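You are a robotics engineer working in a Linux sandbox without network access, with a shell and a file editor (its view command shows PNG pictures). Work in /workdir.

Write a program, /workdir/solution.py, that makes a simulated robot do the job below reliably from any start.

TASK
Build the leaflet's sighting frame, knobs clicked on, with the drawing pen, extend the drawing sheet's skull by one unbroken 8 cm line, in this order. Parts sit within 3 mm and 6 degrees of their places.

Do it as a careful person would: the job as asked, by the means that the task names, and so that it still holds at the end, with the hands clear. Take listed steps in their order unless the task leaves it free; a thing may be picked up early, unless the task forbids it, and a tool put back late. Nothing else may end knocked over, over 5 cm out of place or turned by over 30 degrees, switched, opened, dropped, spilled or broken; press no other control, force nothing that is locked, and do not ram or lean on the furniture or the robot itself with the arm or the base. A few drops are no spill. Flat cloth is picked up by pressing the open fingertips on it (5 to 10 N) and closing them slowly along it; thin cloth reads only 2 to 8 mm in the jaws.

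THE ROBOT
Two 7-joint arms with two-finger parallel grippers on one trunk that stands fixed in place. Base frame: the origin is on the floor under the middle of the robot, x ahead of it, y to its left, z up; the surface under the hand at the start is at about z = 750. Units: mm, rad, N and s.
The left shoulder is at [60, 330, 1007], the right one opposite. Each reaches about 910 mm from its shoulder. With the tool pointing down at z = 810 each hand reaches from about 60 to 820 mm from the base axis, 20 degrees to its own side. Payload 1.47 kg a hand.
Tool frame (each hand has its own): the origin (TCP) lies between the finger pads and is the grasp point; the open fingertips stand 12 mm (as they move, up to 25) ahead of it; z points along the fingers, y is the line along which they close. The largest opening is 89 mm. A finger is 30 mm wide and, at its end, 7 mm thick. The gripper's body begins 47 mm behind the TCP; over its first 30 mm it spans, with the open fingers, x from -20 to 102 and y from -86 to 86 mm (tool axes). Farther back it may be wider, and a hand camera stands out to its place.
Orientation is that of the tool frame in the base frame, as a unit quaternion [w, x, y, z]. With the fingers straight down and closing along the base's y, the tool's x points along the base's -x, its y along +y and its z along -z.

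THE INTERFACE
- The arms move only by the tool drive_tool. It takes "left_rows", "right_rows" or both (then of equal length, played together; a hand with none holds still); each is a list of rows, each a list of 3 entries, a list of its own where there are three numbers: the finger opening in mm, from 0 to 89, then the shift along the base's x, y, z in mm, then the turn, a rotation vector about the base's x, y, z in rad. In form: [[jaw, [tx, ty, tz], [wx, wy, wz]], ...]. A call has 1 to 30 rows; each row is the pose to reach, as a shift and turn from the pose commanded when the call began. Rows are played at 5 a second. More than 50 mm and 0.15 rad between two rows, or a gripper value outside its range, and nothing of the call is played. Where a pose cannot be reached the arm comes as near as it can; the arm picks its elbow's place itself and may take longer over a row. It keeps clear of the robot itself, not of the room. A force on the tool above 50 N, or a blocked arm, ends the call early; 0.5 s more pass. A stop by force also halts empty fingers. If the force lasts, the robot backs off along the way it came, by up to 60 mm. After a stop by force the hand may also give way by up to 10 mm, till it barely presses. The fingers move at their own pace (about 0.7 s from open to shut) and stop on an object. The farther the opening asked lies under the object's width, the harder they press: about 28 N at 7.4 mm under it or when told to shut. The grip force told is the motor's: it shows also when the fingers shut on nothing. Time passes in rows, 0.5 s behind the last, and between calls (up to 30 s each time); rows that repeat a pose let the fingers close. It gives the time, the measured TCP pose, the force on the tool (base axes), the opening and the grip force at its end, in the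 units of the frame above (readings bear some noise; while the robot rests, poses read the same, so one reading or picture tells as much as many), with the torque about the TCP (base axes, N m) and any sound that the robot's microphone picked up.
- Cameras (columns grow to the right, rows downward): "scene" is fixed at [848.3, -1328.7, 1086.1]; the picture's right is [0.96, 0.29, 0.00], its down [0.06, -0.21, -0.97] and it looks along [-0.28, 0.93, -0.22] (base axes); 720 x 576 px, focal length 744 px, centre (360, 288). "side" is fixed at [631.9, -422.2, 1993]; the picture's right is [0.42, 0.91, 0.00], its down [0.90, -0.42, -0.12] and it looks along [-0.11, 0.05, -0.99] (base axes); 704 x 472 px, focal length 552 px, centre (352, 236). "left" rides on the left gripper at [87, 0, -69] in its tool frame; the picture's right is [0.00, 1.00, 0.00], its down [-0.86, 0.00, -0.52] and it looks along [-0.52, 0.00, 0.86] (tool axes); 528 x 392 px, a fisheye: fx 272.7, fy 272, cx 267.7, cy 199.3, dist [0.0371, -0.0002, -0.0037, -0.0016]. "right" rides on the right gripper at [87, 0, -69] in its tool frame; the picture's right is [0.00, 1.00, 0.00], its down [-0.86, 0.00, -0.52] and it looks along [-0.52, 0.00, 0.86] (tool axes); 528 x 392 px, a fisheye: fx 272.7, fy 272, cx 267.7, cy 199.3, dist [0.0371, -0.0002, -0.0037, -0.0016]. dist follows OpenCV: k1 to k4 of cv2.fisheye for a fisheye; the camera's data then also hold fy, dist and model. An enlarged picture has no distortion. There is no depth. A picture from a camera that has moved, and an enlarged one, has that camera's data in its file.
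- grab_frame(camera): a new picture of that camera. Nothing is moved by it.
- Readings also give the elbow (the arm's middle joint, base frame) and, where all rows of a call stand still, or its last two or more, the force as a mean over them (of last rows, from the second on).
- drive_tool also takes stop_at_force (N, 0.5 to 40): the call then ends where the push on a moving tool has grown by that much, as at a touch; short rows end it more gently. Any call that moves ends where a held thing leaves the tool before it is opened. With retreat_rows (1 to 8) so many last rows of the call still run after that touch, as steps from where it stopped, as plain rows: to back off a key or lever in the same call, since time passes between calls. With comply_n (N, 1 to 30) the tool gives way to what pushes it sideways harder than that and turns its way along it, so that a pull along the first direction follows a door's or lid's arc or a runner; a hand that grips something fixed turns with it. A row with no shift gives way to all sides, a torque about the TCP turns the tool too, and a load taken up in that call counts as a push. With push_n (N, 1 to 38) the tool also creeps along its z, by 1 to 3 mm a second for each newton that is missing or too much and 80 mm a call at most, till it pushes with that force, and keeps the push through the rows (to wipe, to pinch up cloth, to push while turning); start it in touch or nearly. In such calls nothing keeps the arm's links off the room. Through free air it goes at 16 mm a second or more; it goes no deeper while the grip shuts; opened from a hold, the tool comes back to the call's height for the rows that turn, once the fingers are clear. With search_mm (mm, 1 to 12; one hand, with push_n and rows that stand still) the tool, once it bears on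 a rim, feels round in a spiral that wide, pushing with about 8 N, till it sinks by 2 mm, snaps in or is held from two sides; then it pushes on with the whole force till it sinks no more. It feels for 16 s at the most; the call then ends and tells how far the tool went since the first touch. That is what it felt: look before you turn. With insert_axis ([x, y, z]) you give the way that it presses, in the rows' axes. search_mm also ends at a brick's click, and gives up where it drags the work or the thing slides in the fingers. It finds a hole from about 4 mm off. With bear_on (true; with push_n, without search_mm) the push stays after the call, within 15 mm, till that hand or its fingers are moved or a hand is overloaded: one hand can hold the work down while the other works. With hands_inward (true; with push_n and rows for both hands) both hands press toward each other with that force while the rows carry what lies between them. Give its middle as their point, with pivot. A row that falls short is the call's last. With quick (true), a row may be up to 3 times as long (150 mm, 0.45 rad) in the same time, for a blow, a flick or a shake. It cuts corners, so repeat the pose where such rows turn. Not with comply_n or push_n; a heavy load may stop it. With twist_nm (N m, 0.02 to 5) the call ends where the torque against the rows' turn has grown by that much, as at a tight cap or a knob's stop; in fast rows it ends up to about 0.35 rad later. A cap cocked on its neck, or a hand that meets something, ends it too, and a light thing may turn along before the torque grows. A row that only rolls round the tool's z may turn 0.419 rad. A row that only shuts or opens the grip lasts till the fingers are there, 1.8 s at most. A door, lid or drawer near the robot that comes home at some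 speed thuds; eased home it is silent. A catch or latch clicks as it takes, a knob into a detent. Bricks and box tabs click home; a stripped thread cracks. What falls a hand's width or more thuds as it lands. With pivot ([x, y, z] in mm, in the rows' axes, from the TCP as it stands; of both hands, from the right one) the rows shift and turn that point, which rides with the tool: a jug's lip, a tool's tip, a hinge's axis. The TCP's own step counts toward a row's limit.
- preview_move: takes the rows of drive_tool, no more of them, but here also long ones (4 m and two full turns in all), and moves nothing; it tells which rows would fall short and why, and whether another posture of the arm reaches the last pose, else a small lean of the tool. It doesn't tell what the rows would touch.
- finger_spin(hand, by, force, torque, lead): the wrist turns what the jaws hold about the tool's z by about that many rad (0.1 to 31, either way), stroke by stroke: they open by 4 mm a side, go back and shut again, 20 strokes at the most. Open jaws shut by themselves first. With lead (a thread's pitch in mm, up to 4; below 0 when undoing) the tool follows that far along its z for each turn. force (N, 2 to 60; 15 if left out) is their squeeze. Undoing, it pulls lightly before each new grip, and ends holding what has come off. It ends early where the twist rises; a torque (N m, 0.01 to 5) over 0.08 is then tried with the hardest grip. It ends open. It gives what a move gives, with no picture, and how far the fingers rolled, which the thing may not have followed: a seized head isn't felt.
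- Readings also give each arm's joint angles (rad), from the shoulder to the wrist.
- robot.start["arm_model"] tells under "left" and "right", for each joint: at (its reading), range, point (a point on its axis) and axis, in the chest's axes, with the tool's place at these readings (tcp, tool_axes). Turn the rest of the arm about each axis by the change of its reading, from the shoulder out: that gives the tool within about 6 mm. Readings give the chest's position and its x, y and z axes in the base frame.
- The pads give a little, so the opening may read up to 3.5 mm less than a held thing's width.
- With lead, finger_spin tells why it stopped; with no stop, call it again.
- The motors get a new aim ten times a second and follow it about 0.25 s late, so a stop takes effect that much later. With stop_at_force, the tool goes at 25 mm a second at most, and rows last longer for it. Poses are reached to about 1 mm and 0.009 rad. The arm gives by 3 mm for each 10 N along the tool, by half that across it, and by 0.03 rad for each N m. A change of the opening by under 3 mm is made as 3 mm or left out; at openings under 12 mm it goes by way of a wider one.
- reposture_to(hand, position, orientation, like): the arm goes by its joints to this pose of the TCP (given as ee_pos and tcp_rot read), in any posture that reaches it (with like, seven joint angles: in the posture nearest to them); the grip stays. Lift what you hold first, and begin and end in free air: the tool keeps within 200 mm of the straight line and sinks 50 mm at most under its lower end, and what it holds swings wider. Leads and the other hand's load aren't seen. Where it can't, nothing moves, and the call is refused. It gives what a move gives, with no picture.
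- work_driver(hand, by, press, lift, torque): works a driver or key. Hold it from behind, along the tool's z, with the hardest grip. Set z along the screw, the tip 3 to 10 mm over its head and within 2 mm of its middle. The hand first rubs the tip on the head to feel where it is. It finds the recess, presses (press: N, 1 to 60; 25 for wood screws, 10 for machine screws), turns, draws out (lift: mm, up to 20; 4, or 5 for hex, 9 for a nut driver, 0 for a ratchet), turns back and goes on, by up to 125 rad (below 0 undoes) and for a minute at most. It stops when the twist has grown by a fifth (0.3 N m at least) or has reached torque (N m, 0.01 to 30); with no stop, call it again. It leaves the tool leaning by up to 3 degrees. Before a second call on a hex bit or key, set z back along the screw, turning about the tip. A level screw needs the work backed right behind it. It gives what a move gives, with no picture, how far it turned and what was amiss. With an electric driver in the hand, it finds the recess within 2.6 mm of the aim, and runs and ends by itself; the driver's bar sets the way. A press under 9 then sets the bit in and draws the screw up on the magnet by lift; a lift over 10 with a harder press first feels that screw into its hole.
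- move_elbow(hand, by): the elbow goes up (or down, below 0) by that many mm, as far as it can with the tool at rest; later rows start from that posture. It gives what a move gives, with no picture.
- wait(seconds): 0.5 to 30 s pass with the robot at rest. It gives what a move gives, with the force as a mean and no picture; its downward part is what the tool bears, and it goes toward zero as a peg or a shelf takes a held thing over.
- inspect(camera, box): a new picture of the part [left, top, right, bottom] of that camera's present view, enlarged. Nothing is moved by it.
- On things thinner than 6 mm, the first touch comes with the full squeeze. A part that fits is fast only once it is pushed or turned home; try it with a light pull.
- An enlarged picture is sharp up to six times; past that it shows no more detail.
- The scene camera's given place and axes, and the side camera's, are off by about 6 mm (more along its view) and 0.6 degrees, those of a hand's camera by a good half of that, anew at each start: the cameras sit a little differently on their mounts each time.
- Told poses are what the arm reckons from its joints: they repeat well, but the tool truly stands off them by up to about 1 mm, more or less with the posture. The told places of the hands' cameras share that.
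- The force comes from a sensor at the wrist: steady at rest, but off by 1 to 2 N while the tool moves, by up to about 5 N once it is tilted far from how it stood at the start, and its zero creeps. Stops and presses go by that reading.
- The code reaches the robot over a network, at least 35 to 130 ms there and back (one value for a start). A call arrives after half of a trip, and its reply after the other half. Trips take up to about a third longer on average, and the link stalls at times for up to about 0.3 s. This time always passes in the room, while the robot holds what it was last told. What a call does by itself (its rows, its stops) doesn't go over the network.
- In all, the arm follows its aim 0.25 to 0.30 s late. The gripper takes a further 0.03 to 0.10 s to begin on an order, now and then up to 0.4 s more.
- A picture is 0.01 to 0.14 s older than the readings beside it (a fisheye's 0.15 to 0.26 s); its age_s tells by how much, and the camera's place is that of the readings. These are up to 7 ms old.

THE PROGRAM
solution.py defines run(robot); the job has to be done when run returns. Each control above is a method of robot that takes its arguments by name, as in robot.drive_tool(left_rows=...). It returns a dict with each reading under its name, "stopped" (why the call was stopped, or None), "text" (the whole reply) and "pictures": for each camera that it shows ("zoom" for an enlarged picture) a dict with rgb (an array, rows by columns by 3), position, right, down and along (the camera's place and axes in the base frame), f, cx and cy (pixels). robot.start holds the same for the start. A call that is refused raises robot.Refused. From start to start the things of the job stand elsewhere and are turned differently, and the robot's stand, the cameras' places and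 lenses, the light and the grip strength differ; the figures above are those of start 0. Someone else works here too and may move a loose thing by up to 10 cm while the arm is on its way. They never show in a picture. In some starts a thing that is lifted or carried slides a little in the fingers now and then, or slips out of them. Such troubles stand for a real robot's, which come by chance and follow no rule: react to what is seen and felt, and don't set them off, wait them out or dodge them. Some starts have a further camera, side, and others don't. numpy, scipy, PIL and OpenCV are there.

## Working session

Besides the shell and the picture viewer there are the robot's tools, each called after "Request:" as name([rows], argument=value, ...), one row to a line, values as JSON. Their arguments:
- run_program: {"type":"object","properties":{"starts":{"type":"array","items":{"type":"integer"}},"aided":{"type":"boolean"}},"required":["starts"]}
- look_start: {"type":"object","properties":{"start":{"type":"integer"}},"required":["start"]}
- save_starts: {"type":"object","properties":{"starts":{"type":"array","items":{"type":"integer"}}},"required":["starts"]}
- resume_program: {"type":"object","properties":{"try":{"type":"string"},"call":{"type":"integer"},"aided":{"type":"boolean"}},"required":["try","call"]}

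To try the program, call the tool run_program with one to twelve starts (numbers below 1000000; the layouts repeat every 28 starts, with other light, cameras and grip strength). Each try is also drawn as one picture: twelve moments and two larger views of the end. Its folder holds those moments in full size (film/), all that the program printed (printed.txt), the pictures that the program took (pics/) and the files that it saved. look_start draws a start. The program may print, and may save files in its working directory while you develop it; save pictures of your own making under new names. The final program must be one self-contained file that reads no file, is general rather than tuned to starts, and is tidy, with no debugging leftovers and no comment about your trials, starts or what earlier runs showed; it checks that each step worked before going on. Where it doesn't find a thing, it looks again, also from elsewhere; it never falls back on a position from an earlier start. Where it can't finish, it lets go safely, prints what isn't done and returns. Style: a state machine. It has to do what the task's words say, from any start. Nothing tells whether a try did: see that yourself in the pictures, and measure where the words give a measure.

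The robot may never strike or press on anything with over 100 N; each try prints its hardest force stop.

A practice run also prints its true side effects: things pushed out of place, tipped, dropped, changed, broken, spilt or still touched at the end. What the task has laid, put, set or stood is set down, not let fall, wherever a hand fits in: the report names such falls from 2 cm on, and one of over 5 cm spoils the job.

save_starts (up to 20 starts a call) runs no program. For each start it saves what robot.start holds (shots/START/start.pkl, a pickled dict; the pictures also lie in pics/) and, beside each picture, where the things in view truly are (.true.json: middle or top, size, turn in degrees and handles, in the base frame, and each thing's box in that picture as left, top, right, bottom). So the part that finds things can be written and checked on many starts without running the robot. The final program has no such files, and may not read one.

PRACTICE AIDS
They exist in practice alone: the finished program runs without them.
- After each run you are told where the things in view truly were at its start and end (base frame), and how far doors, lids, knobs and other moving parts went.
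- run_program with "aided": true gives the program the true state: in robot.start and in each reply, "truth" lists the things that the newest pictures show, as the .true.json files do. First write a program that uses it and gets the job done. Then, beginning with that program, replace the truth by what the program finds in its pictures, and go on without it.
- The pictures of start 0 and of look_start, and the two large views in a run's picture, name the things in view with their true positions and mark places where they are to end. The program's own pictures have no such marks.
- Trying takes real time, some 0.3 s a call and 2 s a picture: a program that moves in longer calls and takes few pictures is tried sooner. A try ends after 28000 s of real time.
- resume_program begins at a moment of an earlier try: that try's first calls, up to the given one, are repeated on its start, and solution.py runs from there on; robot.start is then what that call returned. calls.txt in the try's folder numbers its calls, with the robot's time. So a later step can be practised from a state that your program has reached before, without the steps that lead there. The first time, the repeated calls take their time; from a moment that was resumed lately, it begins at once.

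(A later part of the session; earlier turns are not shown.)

```bash
cd /workdir && cat src/d_parts.py src/c_fit.py
```

```text
# ---------------------------------------------------------------------------- the kit
# Each thing's frame has its origin in the middle of its underside.

TABLE_Z, TABLE_FRONT = 750.0, 220.0
SHEET_Z = TABLE_Z + 0.3
POST_X, POST_Y, ROD_Y = 80.0, 48.0, -52.0
BEECH, BRASS, RED, BLACK = (180, 138, 93), (135, 102, 35), (180, 62, 53), (42, 40, 40)
GLASS, GREEN = (90, 88, 82), (50, 58, 47)


def plate_shape(half_x, half_y, height):
    return Shape().box((-half_x, -half_y, 0), (half_x, half_y, height), spacing=4)


def base_shape():
    shape = plate_shape(99.8, 74.8, 22)
    corners = 9.4 * np.array([(1, 1, 0), (-1, 1, 0), (-1, -1, 0), (1, -1, 0)])
    for x in (-POST_X, POST_X):
        middle = np.array([x, POST_Y, 22])
        for a, b in zip(corners, np.roll(corners, 1, axis=0)):
            shape.line(middle + a, middle + b, [UP], dark=-unit(a + b), spacing=1.2)
    return shape.hole((0, ROD_Y, 22), 5.3)


def leaflet_shape():
    shape = Shape()
    for x in (-210, 210):
        shape.line((x, -96, 2), (x, 96, 2), spacing=5).line((x, -96, 2), (x, 38, 265), spacing=5)
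    return shape.line((-210, -96, 2), (210, -96, 2), spacing=8).line((-210, 38, 265), (210, 38, 265), spacing=8)


def post_shape():
    """Two flanges with a groove between them on either side, flared at the top, and a pin."""
    shape = Shape().box((-9, -9, 0), (9, 9, 142.4), axes=(2,), spacing=4)
    for sx, sy in ((1, 1), (1, -1), (-1, 1), (-1, -1)):
        front, side = (sx, 0, 0), (0, sy, 0)
        for a, b, faces, spacing in (((9, 9, 0), (9, 2.4, 0), [front], 0.7), ((9, 9, 0), (0, 9, 0), [side], 0.9),
                                     ((9, 2.4, 0), (9, 2.4, 130), [front], 8),
                                     ((9, 9, 142.4), (0, 9, 142.4), [UP], 1.2),
                                     ((9, 3.8, 142.4), (0, 3.8, 142.4), [UP], 1.2),
                                     ((9, 9, 142.4), (9, 3.8, 142.4), [UP], 1)):
            shape.line(np.multiply(a, (sx, sy, 1)), np.multiply(b, (sx, sy, 1)), faces, spacing=spacing)
    return shape.turned((4, 143), (4, 159.8), (2.2, 163.7), (0, 163.7))


def bottom_rail_shape():
    shape = Shape().box((-69.7, -6.9, 0.3), (69.7, 6.9, 19.2), spacing=3)
    return shape.box((-75, -2, 1.3), (-70, 2, 18.7), spacing=1).box((70, -2, 1.3), (75, 2, 18.7), spacing=1)


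def pane_shape():
    """A clear plate with a grid of dark bars in it."""
    shape = Shape().box((-74.7, -2, 0), (74.7, 2, 104), spacing=6)
    shape.boxes = []
    for x in np.arange(-65, 66, 26):
        shape.dark_bar((x - 0.5, -2.1, 0), (x + 0.5, 2.1, 104), 2, 8)
        shape.dark_bar((x - 0.5, -2.1, 103.9), (x + 0.5, 2.1, 104), 1, 0.8)
    for z in np.arange(13, 92, 26):
        shape.dark_bar((-70, -2.1, z - 0.5), (70, 2.1, z + 0.5), 0, 8)
    return shape


def pane_top_shape():
    """What is clear to see of the pane edge on: its top, with the ends of the bars."""
    shape = Shape().box((-74.6, -2, 102.9), (74.6, 2, 103), axes=(0, 1), spacing=4)
    for x in np.arange(-65, 66, 26):
        shape.dark_bar((x - 0.5, -2.1, 103.9), (x + 0.5, 2.1, 104), 1, 0.6)
    return shape


def top_rail_shape():
    shape = Shape().box((-94.8, -9.9, 0), (94.8, 9.9, 10), spacing=3)
    return shape.hole((-POST_X, 0, 10), 4.75).hole((POST_X, 0, 10), 4.75)


def knob_shape():
    shape = Shape(vivid=True).hole((0, 0, 0), 4.4, -UP)
    return shape.turned((0, 0), (7, 0), (7.4, 2.5), (8.2, 5), (9.7, 8), (10, 11), (9.6, 14), (8.7, 16.5),
                        (6.2, 18.8), (3, 19.8), (0, 20))


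def rod_shape():
    return Shape().turned((0, 0), (3.6, 0), (5, 1.6), (5, 71.4), (3.6, 73), (0, 73))


def sleeve_shape():
    shape = Shape().turned((0, 0), (8.9, 0), (8.9, 39.3), (8.2, 40), (0, 40))
    return shape.hole((0, 0, 40), 5.9).hole((0, 0, 0), 5.9, -UP)


def peep_shape():
    shape = Shape().turned((0, 0), (8.8, 0), (8.8, 15.2), (5.5, 19))
    out = circle(60)[:, [0, 2, 1]]
    out = out[out[:, 2] > -0.8]
    for side in (-1, 1):
        shape._mark((0, 1.7 * side, 33.5) + 14.9 * out, np.cross((0, 1, 0), out), [(0, side, 0), out])
        shape.hole((0, 2 * side, 33.5), 3.5, np.array([0, side, 0]))
    return shape.block((-10, -2, 22), (10, 2, 44)).block((-14, -2, 28), (14, 2, 38))


def pen_shape():
    """The pen as if it stood on its tip, with the cap on its back end."""
    return Shape().turned((0, 0), (0.4, 0), (2.1, 5.5), (3.8, 13.5), (5.1, 31.5), (5.8, 60), (5.95, 102),
                          (6.4, 102.2), (6.55, 144.5), (5, 146.5), (0, 146.5))


@dataclass(eq=False)
class Thing:
    name: str
    shape: Shape
    solids: list
    pose: np.ndarray = None
    colour: tuple = None

    def lattice(self, steps):
        """Points in each of its solids, at these shares of their half edges."""
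        return np.concatenate([apply(box, list(product(steps, repeat=3))) for box in self.solids])


@dataclass(eq=False)
class Part(Thing):
    width: float = 0.0              # between the jaws while it stands
    grips: list = ()                # tool poses in its frame while it stands, the best first
    turns: int = 2                  # in how many turns about z it looks the same
    flips: bool = False             # whether it looks the same upside down
    rests: list = ()                # how it is turned when it lies on a level top
    leans: list = ()                # and when it stands or is propped up
    rights: float = 0.0             # from how many degrees of tilt it rights itself
    holds: list = ()                # where on its long axis it can be taken while it lies
    slot: tuple = ()                # where it comes on the board
    seat: tuple = ()                # where it goes on the base
    entry: float = 0.0              # how far over its seat it first meets the frame
    mates: list = ()                # the parts that guide it there
    fall: float = 0.0               # how far over its seat the hand has to let go
    peek: float = 0.0               # how far to its side the hand goes to see it
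    in_jaws: Shape = None           # what the holding hand sees of it, if less than its shape
    tint: tuple = None              # for parts that may stand beside the board
    last_seen: np.ndarray = None    # where to look first while its pose is unknown
    done: bool = False

    @property
    def height(self):
        return max(box[2, 3] + box[2, 2] for box in self.solids)

    @property
    def middle(self):
        return UP * self.height / 2

    @property
    def size(self):
        """How far it reaches from its middle."""
        return max(norm(np.abs(box[:3, 3] - self.middle) + np.diag(box)[:3]) for box in self.solids)


ROUND = 16
STANDING = np.eye(4)


def tipped(tilts, spin=0.0):
    """A part spun about its z axis, then tipped over by each of the tilts, in degrees."""
    return [pose(turn=(0, np.radians(tilt), 0)) @ pose(turn=UP * np.radians(spin)) for tilt in tilts]


def rolled(rolls, slope=0.0):
    """A part rolled about its x axis by each of the angles, with that axis sloping; in degrees."""
    return [pose(turn=(0, np.radians(slope), 0)) @ pose(turn=(np.radians(roll), 0, 0)) for roll in rolls]


def grips_at(z, yaws=(0.0,), pitches=(0.0, 0.25, -0.25, 0.45), x=0.0):
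    return [hand_down((x, 0, z), yaw, pitch) for pitch in pitches for yaw in yaws]


def knob_grips():
    """The bulb sits just behind the fingertips; in tight places, near a corner of the pads."""
    ways = ((0, 0, 8), (0, 8, 8), (0, -8, 8), (0.3, -8, 6.3), (-0.3, 8, 6.3), (0.55, -10, 6.3), (-0.55, 10, 6.3))
    return [hand_down((0, 0, 11), 0.0, pitch) @ pose((-aside, 0, behind - fingertip(20)))
            for pitch, aside, behind in ways]


def kit():
    """The frame's parts in the leaflet's order."""
    posts = [Part('post', post_shape(), [upright(9, 9, 142), upright(4, 4, 164)], colour=BEECH, width=18,
                  grips=grips_at(125, (0.0, np.pi / 2)), rests=[*tipped((90,)), *tipped((90,), 90)],
                  leans=[*tipped((0, 20, 50, 78, 102, 130, 160)), *tipped((78, 102), 90)],
                  holds=[(0, 0, z) for z in (100, 70, 130, 40)], slot=(x, 80, 4), seat=(side * POST_X, POST_Y, 4),
                  entry=18) for x, side in ((130, -1), (55, 1))]
    rail = dict(colour=BEECH, flips=True, rests=rolled((90, 0)), mates=posts,
                leans=[*rolled((45,)), *(T for slope in (12, 35, 60) for T in rolled((0, 90), slope))])
    bottom_rail = Part('bottom rail', bottom_rail_shape(), [upright(75, 7, 19.5)], width=14,
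                       grips=[hand_down((-42, 0, 36), 0.0, 0.27)], holds=[(x, 0, 10) for x in (0, 25, -25, 50, -50)],
                       slot=(-90, -55, 18), seat=(0, POST_Y, 22), entry=146, fall=10, **rail)
    pane = Part('grid pane', pane_shape(), [upright(75, 2, 104)], colour=GLASS, width=4, grips=grips_at(102, x=15),
                flips=True, leans=[*rolled((90, 76, 58, 38, 18, 0)), *rolled((90, 0), 12), *rolled((0,), 90)],
                holds=[(15, 0, 92), (50, 0, 92), (-50, 0, 92), (63, 0, 52), (-63, 0, 52)], slot=(-85, 80, 4),
                seat=(0, POST_Y, 42), entry=126, mates=posts, peek=50, in_jaws=pane_top_shape())
    top_rail = Part('top rail', top_rail_shape(), [upright(95, 10, 10)], width=20,
                    grips=[*grips_at(24), hand_down((0, 0, 26.5))], holds=[(x, 0, 5) for x in (0, 25, -25, 55, -55)],
                    slot=(-80, 10, 25), seat=(0, POST_Y, 146), entry=22, **rail)
    knobs = [Part('knob', knob_shape(), [upright(10, 10, 20)], colour=BRASS, width=20, grips=knob_grips(), turns=ROUND,
                  rests=tipped((85,)), leans=tipped((0, 180)), rights=18, holds=[(0, 0, 11)], slot=(x, -60, 18),
                  seat=(post.seat[0], POST_Y, 156), entry=12, mates=[post], tint=(-0.7, 1.7, -1.0))
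             for x, post in zip((80, 140), posts)]
    rod = Part('sight rod', rod_shape(), [upright(5, 5, 73)], colour=BRASS, width=10, grips=grips_at(70), turns=ROUND,
               flips=True, rests=tipped((90,)), leans=tipped((0, 20, 45, 70)), holds=[(0, 0, z) for z in (52, 36, 66)],
               slot=(70, 15, 4), seat=(0, ROD_Y, 4), entry=18)
    sleeve = Part('sight sleeve', sleeve_shape(), [upright(9, 9, 40)], colour=RED, width=18, grips=grips_at(42),
                  turns=ROUND, flips=True, rests=tipped((90,)), leans=tipped((0, 30, 60)),
                  holds=[(0, 0, z) for z in (28, 20, 36)], slot=(135, 15, 18), seat=(0, ROD_Y, 22), entry=55,
                  mates=[rod], tint=(1.0, -1.7, 0.7))
    peep = Part('peep sight', peep_shape(), [upright(9, 9, 19), solid((-15, -2, 21), (15, 2, 48))], colour=BLACK,
                width=4, grips=grips_at(50), rests=tipped((102,), 90), leans=[*tipped((0, 70, 135), 90), *tipped((80,))],
                holds=[(0, 0, 8), (0, 0, 2)], slot=(20, -75, 18), seat=(0, ROD_Y, 62), entry=15, mates=[rod])
    return [*posts, bottom_rail, pane, top_rail, *knobs, rod, sleeve, peep]


def drawing_pen():
    return Part('drawing pen', pen_shape(), [upright(6, 6, 146)], colour=GREEN, turns=ROUND, rests=tipped((90,)),
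                leans=tipped((78, 102)), holds=[(0, 0, 84)])


def board_solids():
    """The board, with the pegs and supports that its parts come on."""
    pegs = [flat(x, y, 18) @ upright(4, 4, 11) for x, y in ((80, -60), (140, -60), (135, 15), (20, -75))]
    return [upright(180, 115, 18), *pegs, *(flat(x, 10, 18) @ upright(4, 18, 7) for x in (-125, -35))]


# ---------------------------------------------------------------------------- pictures

def camera_pose(picture):
    T = np.eye(4)
    axes = np.column_stack([picture['right'], picture['down'], picture['along']])
    T[:3, :3] = Rotation.from_matrix(axes).as_matrix()
    T[:3, 3] = picture['position']
    return T


def likeness(rgb, colour):
    """How well pixels match a colour, from 0 to 1; their brightness counts for less than their hue."""
    apart = np.log((rgb + 10) / np.add(colour, 10, dtype=np.float32))
    brighter = apart.mean(-1, keepdims=True)
    return np.exp(-0.5 * ((norm(apart - brighter) / 0.18) ** 2 + (brighter[..., 0] / 0.6) ** 2))


class Shot:
    """A picture with the pose of its camera, and of the hand and jaws that it rides on."""

    def __init__(self, picture, camera, tool, opening):
        self.picture, self.camera, self.tool, self.opening = picture, camera, tool, opening
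        self.rgb = np.asarray(picture['rgb'], np.float32)
        self.size = np.array(self.rgb.shape[1::-1])
        self.eye = camera[:3, 3]

    @cached_property
    def smooth(self):
        return cv2.GaussianBlur(self.rgb, (0, 0), 0.7)

    @cached_property
    def hues(self):
        """The picture with its shadows and highlights toned down."""
        logs = np.log(self.smooth + 10)
        return 100 * (logs - 0.8 * logs.mean(2, keepdims=True))

    def project(self, points):
        lens = self.picture
        d = (np.asarray(points, float) - self.eye) @ self.camera[:3, :3]
        if lens.get('model') == 'fisheye':
            radius = np.maximum(norm(d[..., :2]), 1e-9)
            angle = np.arctan2(radius, d[..., 2])
            scale = angle * np.polyval([*lens['dist'][::-1], 1], angle ** 2) / radius
        else:
            scale = 1 / np.maximum(d[..., 2], 1e-3)
        focal = [lens['f'], lens.get('fy', lens['f'])]
        return d[..., :2] * scale[..., None] * focal + [lens['cx'] - 0.5, lens['cy'] - 0.5]

    def inside(self, pixels, margin=2):
        return np.all((pixels >= margin) & (pixels <= self.size - 1 - margin), axis=-1)

    def sample(self, pixels, image=None):
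        grid = pixels.reshape(-1, pixels.shape[-2], 2).astype(np.float32)
        found = cv2.remap(self.rgb if image is None else image, grid[..., 0], grid[..., 1],
                          cv2.INTER_LINEAR, borderMode=cv2.BORDER_REPLICATE)
        return found.reshape(*pixels.shape[:-1], -1)

    def sees_pixels(self, pixels):
        """Which pixels are in the picture and show something other than the hand."""
        mask = np.ones(self.rgb.shape[:2], np.float32)
        for low, high in finger_blocks(self.opening).boxes:
            corners = np.stack(np.meshgrid(*np.linspace(low, high, 4).T), -1).reshape(-1, 3)
            outline = np.clip(self.project(apply(self.tool, corners)), -9999, 9999).astype(np.int32)
            cv2.fillConvexPoly(mask, cv2.convexHull(outline), 0)
        return self.inside(pixels) & (self.sample(pixels, mask)[..., 0] > 0.99)

    def sees(self, points, others=()):
        """Which points are in the picture and hidden neither by the hand nor by `others`."""
        seen = self.inside(self.project(points))
        for T, shape in [(self.tool, finger_blocks(self.opening)), *others]:
            back = inverse(T)
            seen &= ~shape.hides(apply(back, points), apply(back, self.eye))
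        return seen


# ---------------------------------------------------------------------------- edge fitting

class EdgeProfiles:
    """Brightness steps across a shape's expected edges, in a set of pictures."""

    SMOOTH = 1.0         # px
    WEAKEST = 1.6        # grey levels per px

    def __init__(self, views, T, frame, spread, others):
        rows = [self._locate(shot, shape, T, frame, others) for shot, shape in views]
        self.count = sum(len(row[0]) for row in rows)
        self.in_view = np.mean([row[4] for row in rows])
        if self.count < 8:
            return
        self.slope = np.vstack([row[3] for row in rows])
        self.half = int(np.clip(3 * np.percentile(norm(self.slope * spread), 90), 8, 130))
        steps = np.vstack([self._steps(shot, shot.hues if shape.vivid else shot.smooth, *row[:3])
                           for (shot, shape), row in zip(views, rows) if len(row[0])])
        self._find_peaks(steps)

    @staticmethod
    def _locate(shot, shape, T, frame, others):
        """Pixels, normals, polarity and pose derivative of the edge points in view, and their share."""
        points, along, dark = shape.edges(apply(inverse(T), shot.eye))
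        points, along, dark = apply(T, points), along @ T[:3, :3].T, dark @ T[:3, :3].T
        pixels = shot.project(points)
        tangent = shot.project(points + 0.05 * along) - pixels
        scale = shot.picture['f'] / norm(points - shot.eye)
        seen = shot.inside(pixels, 6) if shape.on_hand else shot.sees(points, others)
        keep = seen & (norm(tangent) > 0.01 * scale)
        points, pixels, dark = points[keep], pixels[keep], dark[keep]
        normal = unit(tangent[keep]) @ [[0, 1], [-1, 0]]

        def across(step):
            return np.sum((shot.project(points + 0.01 * step) - pixels) * normal, axis=1) * 100

        axes = frame[:3, :3].T
        slope = [across(axis) for axis in axes]
        slope += [100 * across(np.cross(axis, points - frame[:3, 3]) / 100) for axis in axes]
        return pixels, normal, np.sign(across(dark)), np.column_stack(slope), seen.mean()

    def _steps(self, shot, image, pixels, normal, polarity):
        offsets = np.arange(-self.half, self.half + 1)
        line = pixels[:, None] + normal[:, None] * offsets[:, None]
        tangent = (normal @ [[0, -1], [1, 0]])[:, None]
        colours = np.mean([shot.sample(line + k * tangent, image) for k in (-3, -1.5, 0, 1.5, 3)], 0)
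        change = gaussian_filter1d(colours, self.SMOOTH, axis=1, order=1)
        steps = norm(change) / np.sqrt(3)
        steps[change.sum(2) * polarity[:, None] > 0] = 0
        return steps * shot.inside(line)

    def _find_peaks(self, steps):
        """For every place on every profile: where the nearest step is, and how clear."""
        left, mid, right = steps[:, :-2], steps[:, 1:-1], steps[:, 2:]
        rival = cv2.dilate(steps.astype(np.float32), np.ones((1, 9)))[:, 1:-1]
        peak = (mid > left) & (mid >= right) & (mid > self.WEAKEST) & (mid > 0.5 * rival)
        index = np.arange(mid.shape[1])
        exact = index + 0.5 * (left - right) / np.minimum(left - 2 * mid + right, -1e-6)
        before = np.maximum.accumulate(np.where(peak, index, -999), axis=1)
        after = np.minimum.accumulate(np.where(peak, index, 999)[:, ::-1], axis=1)[:, ::-1]
        nearest = np.where(index - before < after - index, before, after)
        none = np.abs(nearest) == 999
        nearest[none] = 0
        self.offset = np.take_along_axis(exact, nearest, 1) - (self.half - 1)
        height = np.take_along_axis(mid, nearest, 1)
        self.clarity = np.where(none, 0, height / (height + 2.0))

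    def match(self, moves, width):
        """Target offsets and their weights, for each of several trial moves of the shape."""
        expected = moves @ self.slope.T
        column = np.clip(np.rint(expected).astype(int) + self.half - 1, 0, 2 * self.half - 2)
        row = np.arange(self.count)
        target = self.offset[row, column]
        return target, self.clarity[row, column] * np.exp(-0.5 * ((target - expected) / width) ** 2)

    def solve(self, spread, prior, so_far):
        """The best move within `spread`, and its support from 0 to 1."""
        def merit(moves, width):
            support = self.match(moves, width)[1].mean(1)
            return support - 0.004 * np.sum(((moves + so_far) / prior) ** 2, axis=1)

        moves = np.random.default_rng(0).normal(size=(2500, 6)) * spread * 1.2
        moves[0] = 0
        width = max(2.0, self.half / 16)
        moves = moves[np.r_[0, np.argsort(-merit(moves, width))[:40]]]
        trust = min(1.0, 60 / self.count)
        for width in np.geomspace(1.5 * width, 1.2, 12):
            target, weight = self.match(moves, width)
            weight *= trust * 2 / width ** 2
            system = np.einsum('mn,ni,nj->mij', weight, self.slope, self.slope, optimize=True)
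            system += np.diag(prior ** -2.0)
            pull = (weight * target) @ self.slope - so_far / prior ** 2
            moves = np.linalg.solve(system, pull[..., None])[..., 0]
        best = np.argmax(merit(moves, 1.5))
        support = self.match(moves[best:best + 1], 1.5)[1].mean()
        return moves[best], support


@dataclass
class Fit:
    pose: np.ndarray
    support: float
    in_view: float
    tone: float = 1.0               # how well the colour matches

    @property
    def evidence(self):
        """The support, discounted where much of the shape is hidden or its colour is wrong."""
        return self.support * min(1.0, self.in_view / 0.7) * min(1.0, 0.3 + self.tone)


def fit_shape(views, guess, prior, frame=None, others=()):
    """Fit a shape's pose to pictures of it.

    `views` lists (shot, shape).  `prior` is how far the guess may be off along and about the axes
    of `frame` (the guess's own by default).  `others` lists (pose, shape) of things in the way.
    """
    frame = guess if frame is None else frame
    prior = np.maximum(np.asarray(prior, float), 1e-5)
    total, found = np.zeros(6), Fit(guess, 0.0, 0.0)
    for share in (1.0, 0.25, 0.05):
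        profiles = EdgeProfiles(views, found.pose, frame, prior * share, others)
        if profiles.count < 8:
            return Fit(guess, 0.0, 0.0)
        move, support = profiles.solve(prior * share, prior, total)
        total += move
        found = Fit(frame @ pose(move[:3], move[3:]) @ inverse(frame) @ found.pose, support, profiles.in_view)
    return found
```

```bash
cd /workdir && cat src/f_arm.py src/g_bench.py
```

```text
# ---------------------------------------------------------------------------- arms

class ArmModel:
    """Kinematics of one arm, for postures with the elbow up and the third joint at zero."""

    FREE = [0, 1, 3, 4, 5, 6]
    STRAIGHT_ELBOW = 0.4

    def __init__(self, start, side):
        told = start['arm_model'][side]
        chest = np.eye(4)
        chest[:3, :3], chest[:3, 3] = np.transpose(start['chest axes']), start['chest position']
        self.rest, self.limits = np.array(told['at']), np.array(told['range'])
        self.points = apply(chest, told['point'])
        self.axes = unit(np.array(told['axis']) @ chest[:3, :3].T)
        turn = Rotation.from_matrix(np.transpose(told['tool_axes'])).as_rotvec()
        self.tool = chest @ pose(told['tcp'], turn)

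    def forward(self, joints):
        """The tool's pose, and a point on each joint's axis with its direction."""
        turns = Rotation.from_rotvec(self.axes * (joints - self.rest)[:, None]).as_matrix()
        T, step, points, axes = np.eye(4), np.eye(4), [], []
        for turn, point, axis in zip(turns, self.points, self.axes):
            points.append(apply(T, point))
            axes.append(T[:3, :3] @ axis)
            step[:3, :3], step[:3, 3] = turn, point - turn @ point
            T = T @ step
        return T @ self.tool, np.array(points), np.array(axes)

    def solve(self, T):
        """Joint angles for a tool pose, or None where it is out of reach."""
        out = T[:3, 3] - self.points[0]
        joints = np.array([self.axes[0, 2] * np.arctan2(out[1], out[0]), 0.2, 0, 1.6, 0, 1.3, 0])
        now, _, axes = self.forward(joints)
        joints[6] = turn_between(now, T) @ axes[6]
        for _ in range(25):
            now, points, axes = self.forward(joints)
            miss = np.r_[(T[:3, 3] - now[:3, 3]) / 300, turn_between(now, T)]
            if np.abs(miss).max() < 1e-3:
                joints[6] = wrap(joints[6])
                return joints if self.margin(joints) > 0 else None
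            slope = np.vstack([np.cross(axes, now[:3, 3] - points).T / 300, axes.T])[:, self.FREE]
            step = np.linalg.solve(slope.T @ slope + 1e-3 * np.eye(6), slope.T @ miss)
            joints[self.FREE] += step * min(1.0, 0.5 / np.abs(step).max())
        return None

    def solids(self, joints, opening):
        """The hand, wrist and forearm in a posture."""
        T, points, _ = self.forward(joints)
        return [*T @ hand_solids(opening), beam(points[3], points[4], 55, 60), beam(points[4], points[6], 55, 60)]

    def margin(self, joints):
        """How far, in rad, a posture is from joint limits and from a straight elbow or wrist."""
        return min((joints - self.limits[:, 0]).min(), (self.limits[:, 1] - joints).min(),
                   joints[3] - self.STRAIGHT_ELBOW - 0.2, joints[5] - 0.1)


class Arm:
    """One arm with its gripper and hand camera."""

    def __init__(self, robot, side):
        self.robot, self.side = robot, side
        self.model = ArmModel(robot.start, side)
        self.reply = robot.start
        self.aim = self.tool
        self.jaw = self.opening
        self.lens = robot.start['pictures'][side]
        self.told_mount = inverse(self.model.tool) @ camera_pose(self.lens)
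        self.mount = self.told_mount
        self.settled = True
        self.sounds = ''
        self.part = None            # what the jaws hold
        self.held = None            # its pose in the tool frame

    def _read(self, name):
        return np.array(self.reply[f'{self.side}_{name}'], float)

    @property
    def tool(self):
        w, x, y, z = self._read('tcp_rot')
        return pose(self._read('ee_pos'), Rotation.from_quat([x, y, z, w]).as_rotvec())

    @property
    def joints(self):
        return self._read('joint angles')

    @property
    def force(self):
        return self._read('contact_force')

    @property
    def opening(self):
        return float(self._read('gripper_width'))

    @property
    def shoulder(self):
        return self.model.points[0]

    def load(self):
        """The solids that the hand carries, in the tool frame."""
        return [self.held @ box for box in self.part.solids] if self.part else []

    def solids(self):
        """The arm and its load where they are."""
        return [*self.model.solids(self.joints, self.opening), *(self.tool @ box for box in self.load())]

    def screens(self):
        """What the held part hides from the camera."""
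        return [(self.tool @ self.held, self.part.shape)] if self.part else []

    def _call(self, control, aim, **arguments):
        """Run a control; returns why it was stopped, or None."""
        self.reply = getattr(self.robot, control)(**arguments)
        self.settled = False
        self.sounds += self.reply.get('heard') or ''
        stopped = self.reply['stopped']
        self.aim = self.tool if stopped or aim is None else aim
        if self.part and self.opening < 1.5:
            raise Trouble(f'the {self.part.name} slipped out of the fingers')
        return stopped

    def follow(self, poses, **options):
        """Drive through the poses, one to a row."""
        rows = [[float(self.jaw), (T[:3, 3] - self.aim[:3, 3]).tolist(),
                 turn_between(self.aim, T).tolist()] for T in poses]
        aim = None if 'push_n' in options or 'comply_n' in options else poses[-1]
        return self._call('drive_tool', aim, **{f'{self.side}_rows': rows}, **options)

    def move(self, T, step=30.0, **options):
        """Go straight to a pose, at `step` mm to a row or as near to that as one call allows."""
        shift, turn = T[:3, 3] - self.aim[:3, 3], turn_between(self.aim, T)
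        n = int(np.clip(np.ceil(max(norm(shift) / step, norm(turn) / 0.1)), 1, 30))
        start = self.aim
        return self.follow([pose(start[:3, 3] + shift * k / n, turn * k / n) @ shifted(start, -start[:3, 3])
                            for k in range(1, n + 1)], **options)

    def go(self, T):
        """Like move, but with no call where the hand is there already."""
        return self.move(T) if norm((T - self.aim)[:3, 3]) > 1 else None

    def swing(self, start, end):
        """Follow the tool's way from one posture to another, in legs that each end in its posture."""
        postures = np.linspace(start, end, 200)
        poses = [self.model.forward(joints)[0] for joints in postures]
        rows = np.cumsum([max(norm((b - a)[:3, 3]) / 36, norm(turn_between(a, b)) / 0.11)
                          for a, b in zip(poses, poses[1:])])
        marks = 1 + np.flatnonzero(np.diff(rows.astype(int), append=-1))
        for leg in np.array_split(marks, 1 + len(marks) // 10):
            stopped = self.follow([poses[k] for k in leg]) or self.reposture(postures[leg[-1]])
            if stopped:
                return stopped
        return None

    def reposture(self, joints):
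        """Bring the elbow back to where the posture has it, with the tool in its place."""
        if np.abs(self.joints - joints).max() < 0.15:
            return None
        x, y, z, w = Rotation.from_matrix(self.aim[:3, :3]).as_quat().tolist()
        try:
            return self._call('reposture_to', self.aim, hand=self.side, position=self.aim[:3, 3].tolist(),
                              orientation=[w, x, y, z], like=joints.tolist())
        except self.robot.Refused:
            return None

    def set_jaw(self, opening):
        self.jaw = opening
        return self.follow([self.aim] * 2)

    def rest(self):
        """Let the arm come to rest; the force is then read as a mean."""
        return self._call('wait', self.aim, seconds=0.5)

    def _shot(self, picture):
        tool = camera_pose(picture) @ inverse(self.told_mount)
        return Shot(picture, tool @ self.mount, tool, self.opening)

    def _settle(self):
        if not self.settled:
            time.sleep(0.35)
            self.settled = True

    def look(self):
        self._settle()
        return self._shot(self.robot.grab_frame(camera=self.side)['pictures'][self.side])

    def zoom(self, points, margin=10.0):
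        """An enlarged picture of these points with `margin` mm round them; None if out of view."""
        view = Shot(self.lens, self.tool @ self.mount, self.tool, self.opening)
        points = np.atleast_2d(points)
        pixels = view.project(points)
        spare = (margin * self.lens['f'] / norm(points - view.eye))[:, None]
        low = np.maximum((pixels - spare).min(0), 0)
        high = np.minimum((pixels + spare).max(0), view.size)
        if np.any(high - low < 4):
            return None
        half = np.minimum(max(44, (high - low).max() / 2), view.size / 2)
        middle = np.clip((low + high) / 2, half, view.size - half)
        self._settle()
        box = np.rint(np.r_[middle - half, middle + half]).astype(int).tolist()
        return self._shot(self.robot.inspect(camera=self.side, box=box)['pictures']['zoom'])

    def calibrate(self):
        """Find how the camera sits on the hand from its view of the open fingers."""
        outline, views = finger_outline(self.opening), []
        for side in (-1, 1):
            finger = [(x, side * (self.opening / 2 + 3), z) for x, z in ((16, 11), (-15, -18))]
            shot = self.zoom(apply(self.tool, finger), 8)
            views.append((Shot(shot.picture, self.told_mount, np.eye(4), shot.opening), outline))
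        found = fit_shape(views, np.eye(4), [5, 5, 5, 0.012, 0.012, 0.012], frame=self.told_mount)
        if found.support < 0.7:
            return False
        self.mount = inverse(found.pose) @ self.told_mount
        return True


# ---------------------------------------------------------------------------- the bench

class Bench:
    """Where everything on the table is believed to be."""

    def __init__(self):
        self.table = Thing('table', None, [upright(1500, 1500, 30)], flat(0, 0, TABLE_Z - 30))
        self.shoulders = Thing('shoulders', None, [flat(60, y, 0) @ upright(70, 70, 330) for y in (-330, 330)],
                               flat(0, 0, TABLE_Z))
        self.board = Thing('board', plate_shape(180, 115, 18), board_solids())
        self.base = Thing('base', base_shape(), [upright(100, 75, 22)])
        self.leaflet = Thing('leaflet', leaflet_shape(), [
            upright(210, 97, 3), beam((0, -96, 0), (0, 40, 268), 16, 212), solid((-160, -40, 0), (160, 97, 200))])
        self.helper = Thing('helping hand', None, [])
        self.pen = drawing_pen()
        self.parts = [*kit(), self.pen]

    def things(self, *but):
        fixtures = self.table, self.shoulders, self.board, self.base, self.leaflet, self.helper
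        return [thing for thing in (*fixtures, *self.parts) if thing.pose is not None and thing not in but]

    def obstacles(self, *but):
        return np.array([thing.pose @ box for thing in self.things(*but) for box in thing.solids])

    def screens(self, *but):
        """The things that may hide something from a camera."""
        return [(thing.pose, thing.shape) for thing in self.things(*but) if thing.shape]

    def covers(self, plate, point):
        return np.all(np.abs(apply(inverse(plate.pose), point)[:2]) < np.diag(plate.solids[0])[:2])

    def level(self, point):
        """The height of the table, board or base at a point."""
        return TABLE_Z + max([0, *(2 * plate.solids[0][2, 2] for plate in (self.board, self.base)
                                   if self.covers(plate, point))])

    def move(self, plate, T):
        """Note where a large thing is, together with the parts that are on it."""
        for part in self.parts:
            if part.pose is not None and plate.pose is not None and self.covers(plate, part.pose[:3, 3]):
                part.pose = T @ inverse(plate.pose) @ part.pose
        plate.pose = T

    def seat(self, part):
        return self.base.pose @ pose(part.seat)

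    def known_places(self, part):
        """The poses that a part has in its place on the board, and on its way down to its seat."""
        heights = np.arange(0, part.entry + 10, 12)
        return [self.board.pose @ pose(part.slot), *(raised(self.seat(part), dz) for dz in heights)] if part.slot else []

    def free_spots(self, part, near):
        """Points of the bare table, well apart and with room round them, the roomiest and nearest first."""
        others, found = self.obstacles(part, self.table), []
        spots = [np.array([x, y, TABLE_Z]) for x in range(300, 511, 30) for y in range(-420, 501, 40)]
        rooms = [(spot, gaps(pose(spot) @ upright(part.size, part.size, 150), others).min()) for spot in spots]
        for spot, room in sorted(rooms, key=lambda pair: norm(pair[0] - near[:3, 3]) - 8 * pair[1]):
            if room > 15 and all(norm(spot - other) > 100 for other in found):
                found.append(spot)
        return found


def corners(thing, T=None):
    return apply(thing.pose if T is None else T, thing.lattice((-1, 1)))


def pivot(part, T):
    """A level frame in the middle of a part that is in the pose T."""
    return pose(apply(T, part.middle))


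def both_ends(part, T):
    """A part's pose, and its pose upside down if that looks the same; a round one is spun so that y lies level."""
    poses = [T, T @ pose(2 * part.middle, (np.pi, 0, 0))][:1 + part.flips]
    return [P @ pose(turn=UP * np.arctan2(-P[2, 1], -P[2, 0]) * (part.turns == ROUND)) for P in poses]


def is_near(part, T, distance):
    """Whether a part is in the pose T, give or take its symmetry, `distance` and 5 degrees."""
    apart = min((inverse(T) @ P for P in both_ends(part, part.pose)), key=lean_of)
    twist = 0 if part.turns == ROUND else wrap(yaw_of(apart), 2 * np.pi / part.turns)
    offset = (apply(apart, part.middle) - part.middle) * (1, 1, 0.75)
    return norm(offset) < distance and max(lean_of(apart), abs(twist)) < np.radians(5)


def slid_poses(part, tool, T):
    """Where a part that was held in the pose T may have slid and swung to, with how far that is."""
    closing, pads = tool[:3, 1], apply(tool, (0, 0, 12))
    down = closing * closing[2] - UP
    torque = np.cross(apply(T, part.middle) - pads, down) @ closing
    swings = np.sign(torque) * np.array([0, 0.06, 0.12, 0.2, 0.28, 0.36, 0.45] if abs(torque) > 8 else [0])
    return [(shifted(pose(pads, swing * closing) @ shifted(T, -pads), slide * down), slide + 40 * abs(swing))
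            for swing in swings for slide in (0, 5, 10, 15, 20)]


SEARCH_REACH = 150.0


def set_on(part, T, point):
    """A part, turned as in the pose T, with its middle over a point and its underside level with it."""
    return shifted(T, point - [*apply(T, part.middle)[:2], apply(T, part.shape.points)[:, 2].min()])


def outline_guesses(shot, part, spot, reach, bench):
    """Poses round a spot of the table in which a picture may show a part, the likeliest first."""
    cell = min(1.5, (reach + part.size) / 60)
    search, found = OutlineSearch(shot, part, spot + 9 * UP, reach, cell), []
    for rest in (*part.rests, *part.leans):
        rest = set_on(part, rest, 0 * UP)
        tiles = 1 if corners(part, rest)[:, 2].max() * reach < 5000 else 3
        step = 7 if part.turns == ROUND and abs(rest[2, 2]) > 0.99 else min(0.3, 5 / part.size)
        for score, T in search.best(rest, np.arange(0, 2 * np.pi, step), 3, tiles):
            ray = apply(T, part.middle) - shot.eye
            floors = {bench.level(apply(T, part.middle)), min(map(bench.level, corners(part, T)))}
            found += [(score, shifted(T, ray / ray[2] * (floor - TABLE_Z - 9))) for floor in floors]
    return [T for _, T in sorted(found, key=lambda guess: -guess[0])]


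def fit_loose(shots, part, T, bench):
    """Fit a part that may rest anyhow, from a guess that is least sure along the first picture's view."""
    middle = apply(T, part.middle)
    frame = pose(middle, np.pi * unit(UP + unit(shots[0].eye - middle)))
    others = bench.screens(bench.board, bench.base)
    fit = fit_shape([(shot, part.shape) for shot in shots], T, ANYHOW, frame, others)
    core = apply(fit.pose, part.lattice((-0.5, 0, 0.5)))
    seen = [likeness(shot.sample(shot.project(core)[None])[0], part.colour)[shot.sees(core, others)] for shot in shots]
    fit.tone = np.concatenate([[0], *seen]).mean()
    return fit


def guess_poses(shots, part, spot, reach, bench, hints):
    """The poses, round a spot of the table or near one of the hints, in which two pictures best show a part."""
    fits = [fit_loose(order, part, T, bench) for order in (shots, shots[::-1])
            for T in outline_guesses(order[0], part, spot, reach, bench)[:20]]
    fits = [fit for fit in fits if gaps(pivot(part, fit.pose) @ upright(1, 1, 1), bench.obstacles()).min() > 0]
    fits += [fit_loose(shots, part, T, bench) for T in hints]
    distinct = []
    for fit in sorted(fits, key=lambda fit: -fit.evidence):
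        if all(norm(apply(fit.pose, part.middle) - apply(other.pose, part.middle)) > 15 for other in distinct):
            distinct.append(fit)
    return distinct


def settled(part, T, bench):
    """A fitted pose, right way up; where it is about to stand or lie on a top, made to do just that."""
    T = min(both_ends(part, T), key=lean_of)
    middle = apply(T, part.middle)
    if lean_of(T) < 2 / part.size:
        T = flat(*middle - part.middle, yaw_of(T))
    lowest = min(apply(T, part.shape.points), key=lambda point: point[2] - bench.level(point))
    gap = lowest[2] - bench.level(lowest)
    return raised(T, -gap) if abs(gap) < 2.5 else T


def square(centre, half):
    return centre + half * np.array([(1, 1, 0), (1, -1, 0), (-1, 1, 0), (-1, -1, 0)])


def best_fit(shots, shape, guesses, prior, others=()):
    fits = [fit_shape([(shot, shape) for shot in shots], T, prior, others=others) for T in guesses]
    return max(fits, key=lambda fit: fit.support)
```

```bash
cd /workdir && cat src/a_geometry.py src/b_shapes.py src/b_solids.py
```

```text
"""Builds the leaflet's sighting frame, then extends the skull sketch with the drawing pen.

Units are mm, rad, N and s.  A pose is a 4 x 4 matrix in the base frame unless its name or
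comment says otherwise.  Everything is found with the two hand cameras: coarsely by colour and
pattern on a rectified view of the table, then finely by fitting the edges of the parts' shapes.
"""
import time
from contextlib import suppress
from dataclasses import dataclass, replace
from functools import cached_property
from itertools import product

import cv2
import numpy as np
from scipy.ndimage import gaussian_filter1d
from scipy.spatial.transform import Rotation

UP = np.array([0.0, 0.0, 1.0])


class Trouble(Exception):
    """A step did not work out."""


# ---------------------------------------------------------------------------- poses

def pose(shift=(0, 0, 0), turn=(0, 0, 0)):
    T = np.eye(4)
    T[:3, :3] = Rotation.from_rotvec(turn).as_matrix()
    T[:3, 3] = shift
    return T


def flat(x, y, z, yaw=0.0):
    return pose((x, y, z), (0, 0, yaw))


def inverse(T):
    return np.linalg.inv(T)


def apply(T, points):
    return np.asarray(points, float) @ T[:3, :3].T + T[:3, 3]


def shifted(T, by):
    T = T.copy()
    T[:3, 3] += by
    return T


def raised(T, dz):
    return shifted(T, UP * dz)


def backed(T, distance):
    return T @ pose((0, 0, -distance))


def at_height(T, z):
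    return raised(T, z - T[2, 3])


def turn_between(A, B):
    """The rotation vector, in base axes, that takes A's orientation to B's."""
    return Rotation.from_matrix(B[:3, :3] @ A[:3, :3].T).as_rotvec()


def yaw_of(T):
    return np.arctan2(T[1, 0], T[0, 0])


def levelled(T, z):
    return flat(*T[:2, 3], z, yaw_of(T))


def lean_of(T):
    return np.arccos(np.clip(T[2, 2], -1, 1))


def norm(v):
    return np.linalg.norm(v, axis=-1)


def unit(v):
    v = np.asarray(v, float)
    return v / np.maximum(norm(v), 1e-9)[..., None]


def wrap(angle, period=2 * np.pi):
    return (angle + period / 2) % period - period / 2


def hand_down(point, yaw=0.0, pitch=0.0, roll=0.0):
    """A tool pose whose fingers point down, with the camera looking toward `yaw`.

    A positive pitch leans the hand away from its camera's side, which lifts the camera.
    """
    return flat(*point, yaw) @ pose(turn=(roll, 0, 0)) @ pose(turn=(0, np.pi + pitch, 0))


# ---------------------------------------------------------------------------- shapes

class Shape:
    """The edges that a thing shows to a camera, and the solids that hide what is behind it."""

    SPACING = 2.0

    def __init__(self, on_hand=False, vivid=False):
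        self.on_hand = on_hand
        self.vivid = vivid          # whether it stands out by its hue rather than by its brightness
        self.marks, self.cones, self.boxes, self.drums = [], [], [], []

    def _mark(self, points, along, faces, dark=0.0, sharp=True):
        """Edge points between two faces; unless sharp, they show only as part of the outline."""
        columns = (points, along, dark, faces[0], faces[-1], sharp)
        self.marks.append(np.stack([np.broadcast_to(c, points.shape) for c in columns], 1))
        return self

    def line(self, a, b, faces=(0.0,), dark=0.0, spacing=SPACING):
        """A straight edge; `dark` points to its darker side where that is known."""
        a, b = np.array(a, float), np.array(b, float)
        n = max(2, int(norm(b - a) / spacing))
        return self._mark(a + (b - a) * ((np.arange(n) + 0.5) / n)[:, None], unit(b - a), faces, dark)

    def hole(self, centre, radius, face=UP):
        """The rim of a round hole in a face."""
        out = np.roll(circle(max(16, int(5 * radius))), 1 + np.abs(face).argmax(), axis=1)
        return self._mark(centre + radius * out, np.cross(face, out), [face], -out)

    def block(self, low, high):
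        self.boxes.append((low, high))
        return self

    def box(self, low, high, axes=(0, 1, 2), spacing=SPACING):
        """A block with its edges along the given axes."""
        corners, eye = np.array([low, high], float), np.eye(3)
        for k in axes:
            i, j = (k + 1) % 3, (k + 2) % 3
            for si, sj in ((0, 0), (0, 1), (1, 0), (1, 1)):
                ends = corners.copy()
                ends[:, i], ends[:, j] = corners[si, i], corners[sj, j]
                self.line(*ends, [eye[i] * (2 * si - 1), eye[j] * (2 * sj - 1)], spacing=spacing)
        return self.block(low, high)

    def dark_bar(self, low, high, axis, spacing):
        """The outline of a dark bar along an axis, too thin to hide anything."""
        bar = Shape().box(low, high, (axis,), spacing)
        for marks in bar.marks:
            faces = marks[0, 3:5]
            self._mark(marks[:, 0], marks[:, 1], faces, -faces.sum(0), sharp=False)
        return self

    def turned(self, *profile):
        """A body turned about z, from its (radius, height) corners going up the outside."""
        corners = np.array(profile, float)
        normals = unit(np.diff(corners, axis=0) @ [[0, -1], [1, 0]])
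        for (radius, z), pair in zip(corners[1:], zip(normals, normals[1:])):
            out = circle(max(16, int(5 * radius)))
            self._mark(radius * out + z * UP, np.cross(UP, out), [n[0] * out + n[1] * UP for n in pair],
                       sharp=pair[0] @ pair[1] < 0.75)
        for a, b, normal in zip(corners, corners[1:], normals):
            if normal[0] > 0.05:
                self.cones.append((a, b, normal))
                cuts = np.linspace(a, b, 2 + int(abs(a[0] - b[0])))
                self.drums += [(min(p[0], q[0]), p[1], q[1]) for p, q in zip(cuts, cuts[1:])]
        return self

    @property
    def points(self):
        return np.concatenate(self.marks)[:, 0]

    def edges(self, eye):
        """Points, directions and dark sides of the edges visible from `eye`."""
        marks = np.concatenate(self.marks)
        facing = np.einsum('nfi,ni->nf', marks[:, 3:5], unit(eye - marks[:, 0]))
        shown = (facing.max(1) > 0.02) & ((marks[:, 5, 0] > 0) | (facing.min(1) < 0))
        found = [marks[shown | ~marks[:, 3].any(1), :3]]
        for a, b, normal in self.cones:
            cosine = (a[0] - normal[1] / normal[0] * (eye[2] - a[1])) / max(norm(eye[:2]), 1e-6)
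            n = max(1, int(norm(b - a) / self.SPACING * 1.5))
            for side in (-1, 1) if abs(cosine) < 1 else ():
                angle = np.arctan2(eye[1], eye[0]) + side * np.arccos(cosine)
                axes = np.array([[np.cos(angle), np.sin(angle), 0], UP])
                points = (a + (b - a) * ((np.arange(n) + 0.5) / n)[:, None]) @ axes
                found.append(np.stack([points, 0 * points + unit(b - a) @ axes, 0 * points], 1))
        found = np.concatenate(found)
        found = found[~self.hides(found[:, 0], eye, slack=0.3)]
        return found[:, 0], found[:, 1], found[:, 2]

    def hides(self, points, eye, slack=0.0):
        """Which points have one of the solids, shrunk by `slack`, between them and the eye."""
        ray = eye - points
        ray = np.where(np.abs(ray) < 1e-9, 1e-9, ray)
        points = points + slack * unit(ray)
        hidden = np.zeros(points.shape[:-1], bool)
        for low, high in np.array(self.boxes, float):
            a, b = (low + slack - points) / ray, (high - slack - points) / ray
            enter, leave = np.minimum(a, b).max(-1), np.maximum(a, b).min(-1)
            hidden |= (enter < leave) & (leave > 0) & (enter < 1)
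        spot, level = points[..., :2], ray[..., :2]
        nearest = -np.sum(spot * level, -1) / np.sum(level ** 2, -1)
        for radius, z0, z1 in self.drums:
            a, b = (z0 - points[..., 2]) / ray[..., 2], (z1 - points[..., 2]) / ray[..., 2]
            first, last = np.maximum(np.minimum(a, b), 0), np.minimum(np.maximum(a, b), 1)
            gap = norm(spot + np.clip(nearest, first, last)[..., None] * level)
            hidden |= (first < last) & (gap < radius - slack)
        return hidden


def circle(count):
    angle = np.linspace(0, 2 * np.pi, count, endpoint=False)
    return np.column_stack([np.cos(angle), np.sin(angle), 0 * angle])


def fingertip(opening):
    """How far the fingertips stand ahead of the TCP; they swing on 55 mm links."""
    return np.sqrt(55 ** 2 - (opening / 2 - 9) ** 2) - 30.1


def finger_outline(opening):
    """The fingers' outline as the hand camera sees it, in the tool frame."""
    shape, h, tip = Shape(on_hand=True), opening / 2, fingertip(opening) - 1
    for a, b, dark in (((-14.6, h, tip - 30), (-14.6, h, tip - 4), (0, 1, 0)),
                       ((-12, h, tip), (11, h, tip), (0, 0, -1)),
                       ((16, h + 6.93, tip - 14), (16, h + 6.93, tip - 4), (0, -1, 0)),
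                       ((16, h + 2.5, tip - 1.2), (16, h + 6, tip - 1.2), (0, 0, -1))):
        for side in ((1, 1, 1), (1, -1, 1)):
            shape.line(np.multiply(a, side), np.multiply(b, side), dark=np.multiply(dark, side),
                       spacing=0.8)
    return shape


def finger_blocks(opening):
    """The fingers, their links and the palm in the tool frame, a little enlarged."""
    shape, h, tip = Shape(), opening / 2, fingertip(opening)
    for side in (-1, 1):
        for x, y0, y1, z1 in ((17.5, h - 0.8, h + 8, tip + 1), (12, h, h + 16, tip - 8),
                              (17, h + 5, h + 48, tip - 36), (17, 7, 60, -40)):
            ys = sorted((side * y0, side * y1))
            shape.block((-x, ys[0], -80), (x, ys[1], z1))
    return shape.block((-30, -55, -150), (33, 55, -44))


# ---------------------------------------------------------------------------- clearance
# A solid is a box given as a 4 x 4 matrix: its three half edges, then its middle.

FAR = 60.0


def solid(low, high):
    low, high = np.array(low, float), np.array(high, float)
    return pose((low + high) / 2) @ np.diag([*np.abs(high - low) / 2, 1])


def upright(half_x, half_y, height):
    return solid((-half_x, -half_y, 0), (half_x, half_y, height))


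def beam(a, b, half_thick, half_wide):
    """A box from point a to point b, whose width lies level."""
    a, b = np.array(a, float), np.array(b, float)
    side = unit(np.cross(b - a, UP) + 1e-6)
    T = pose((a + b) / 2)
    T[:3, :3] = np.column_stack([(b - a) / 2, half_wide * side, half_thick * unit(np.cross(b - a, side))])
    return T


def gaps(moving, fixed):
    """For each fixed solid, a lower bound of its distance from the moving ones, FAR at most."""
    moving, fixed = np.reshape(moving, (-1, 4, 4))[:, :3], np.reshape(fixed, (-1, 4, 4))[:, :3]
    between = moving[:, None, :, 3] - fixed[None, :, :, 3]
    spans = np.abs(moving[:, None, :, :3]).sum(-1) + np.abs(fixed[None, :, :, :3]).sum(-1)
    i, j = np.nonzero(np.all(np.abs(between) < spans + FAR, axis=-1))
    a, b = moving[i, :, :3].transpose(0, 2, 1), fixed[j, :, :3].transpose(0, 2, 1)
    axes = unit(np.concatenate([a, b, np.cross(a[:, :, None], b[:, None]).reshape(-1, 9, 3)], 1))
    reach = np.abs(axes @ np.concatenate([a, b], 1).transpose(0, 2, 1)).sum(-1)
    apart = np.abs(axes @ between[i, j, :, None])[..., 0] - reach
    found = np.full(len(fixed), FAR)
    np.minimum.at(found, j, apart.max(1, initial=-FAR))
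    return found


def hand_solids(opening):
    """The gripper, its camera and the last joint in the tool frame."""
    h, tip = opening / 2, fingertip(opening)
    found = [solid((-20, -50, -77), (29, 50, -47)), solid((-37, -50, -152), (37, 50, -77)),
             solid((-56, -17, -119), (-33, 17, -82)), solid((-50, -50, -260), (50, 50, -152)),
             beam((80.5, 0, -89), (102, 0, -77), 12.5, 14), beam((36, 0, -122), (82, 0, -92), 7, 14)]
    for side in (-1, 1):
        found += [solid((-16, side * h, tip - 40), (16, side * (h + 7.5), tip)),
                  solid((-12, side * h, tip - 40), (12, side * (h + 16), tip - 8)),
                  solid((-19, side * h, -80), (19, side * max(60, h + 42), tip - 37))]
    return np.array(found)
```

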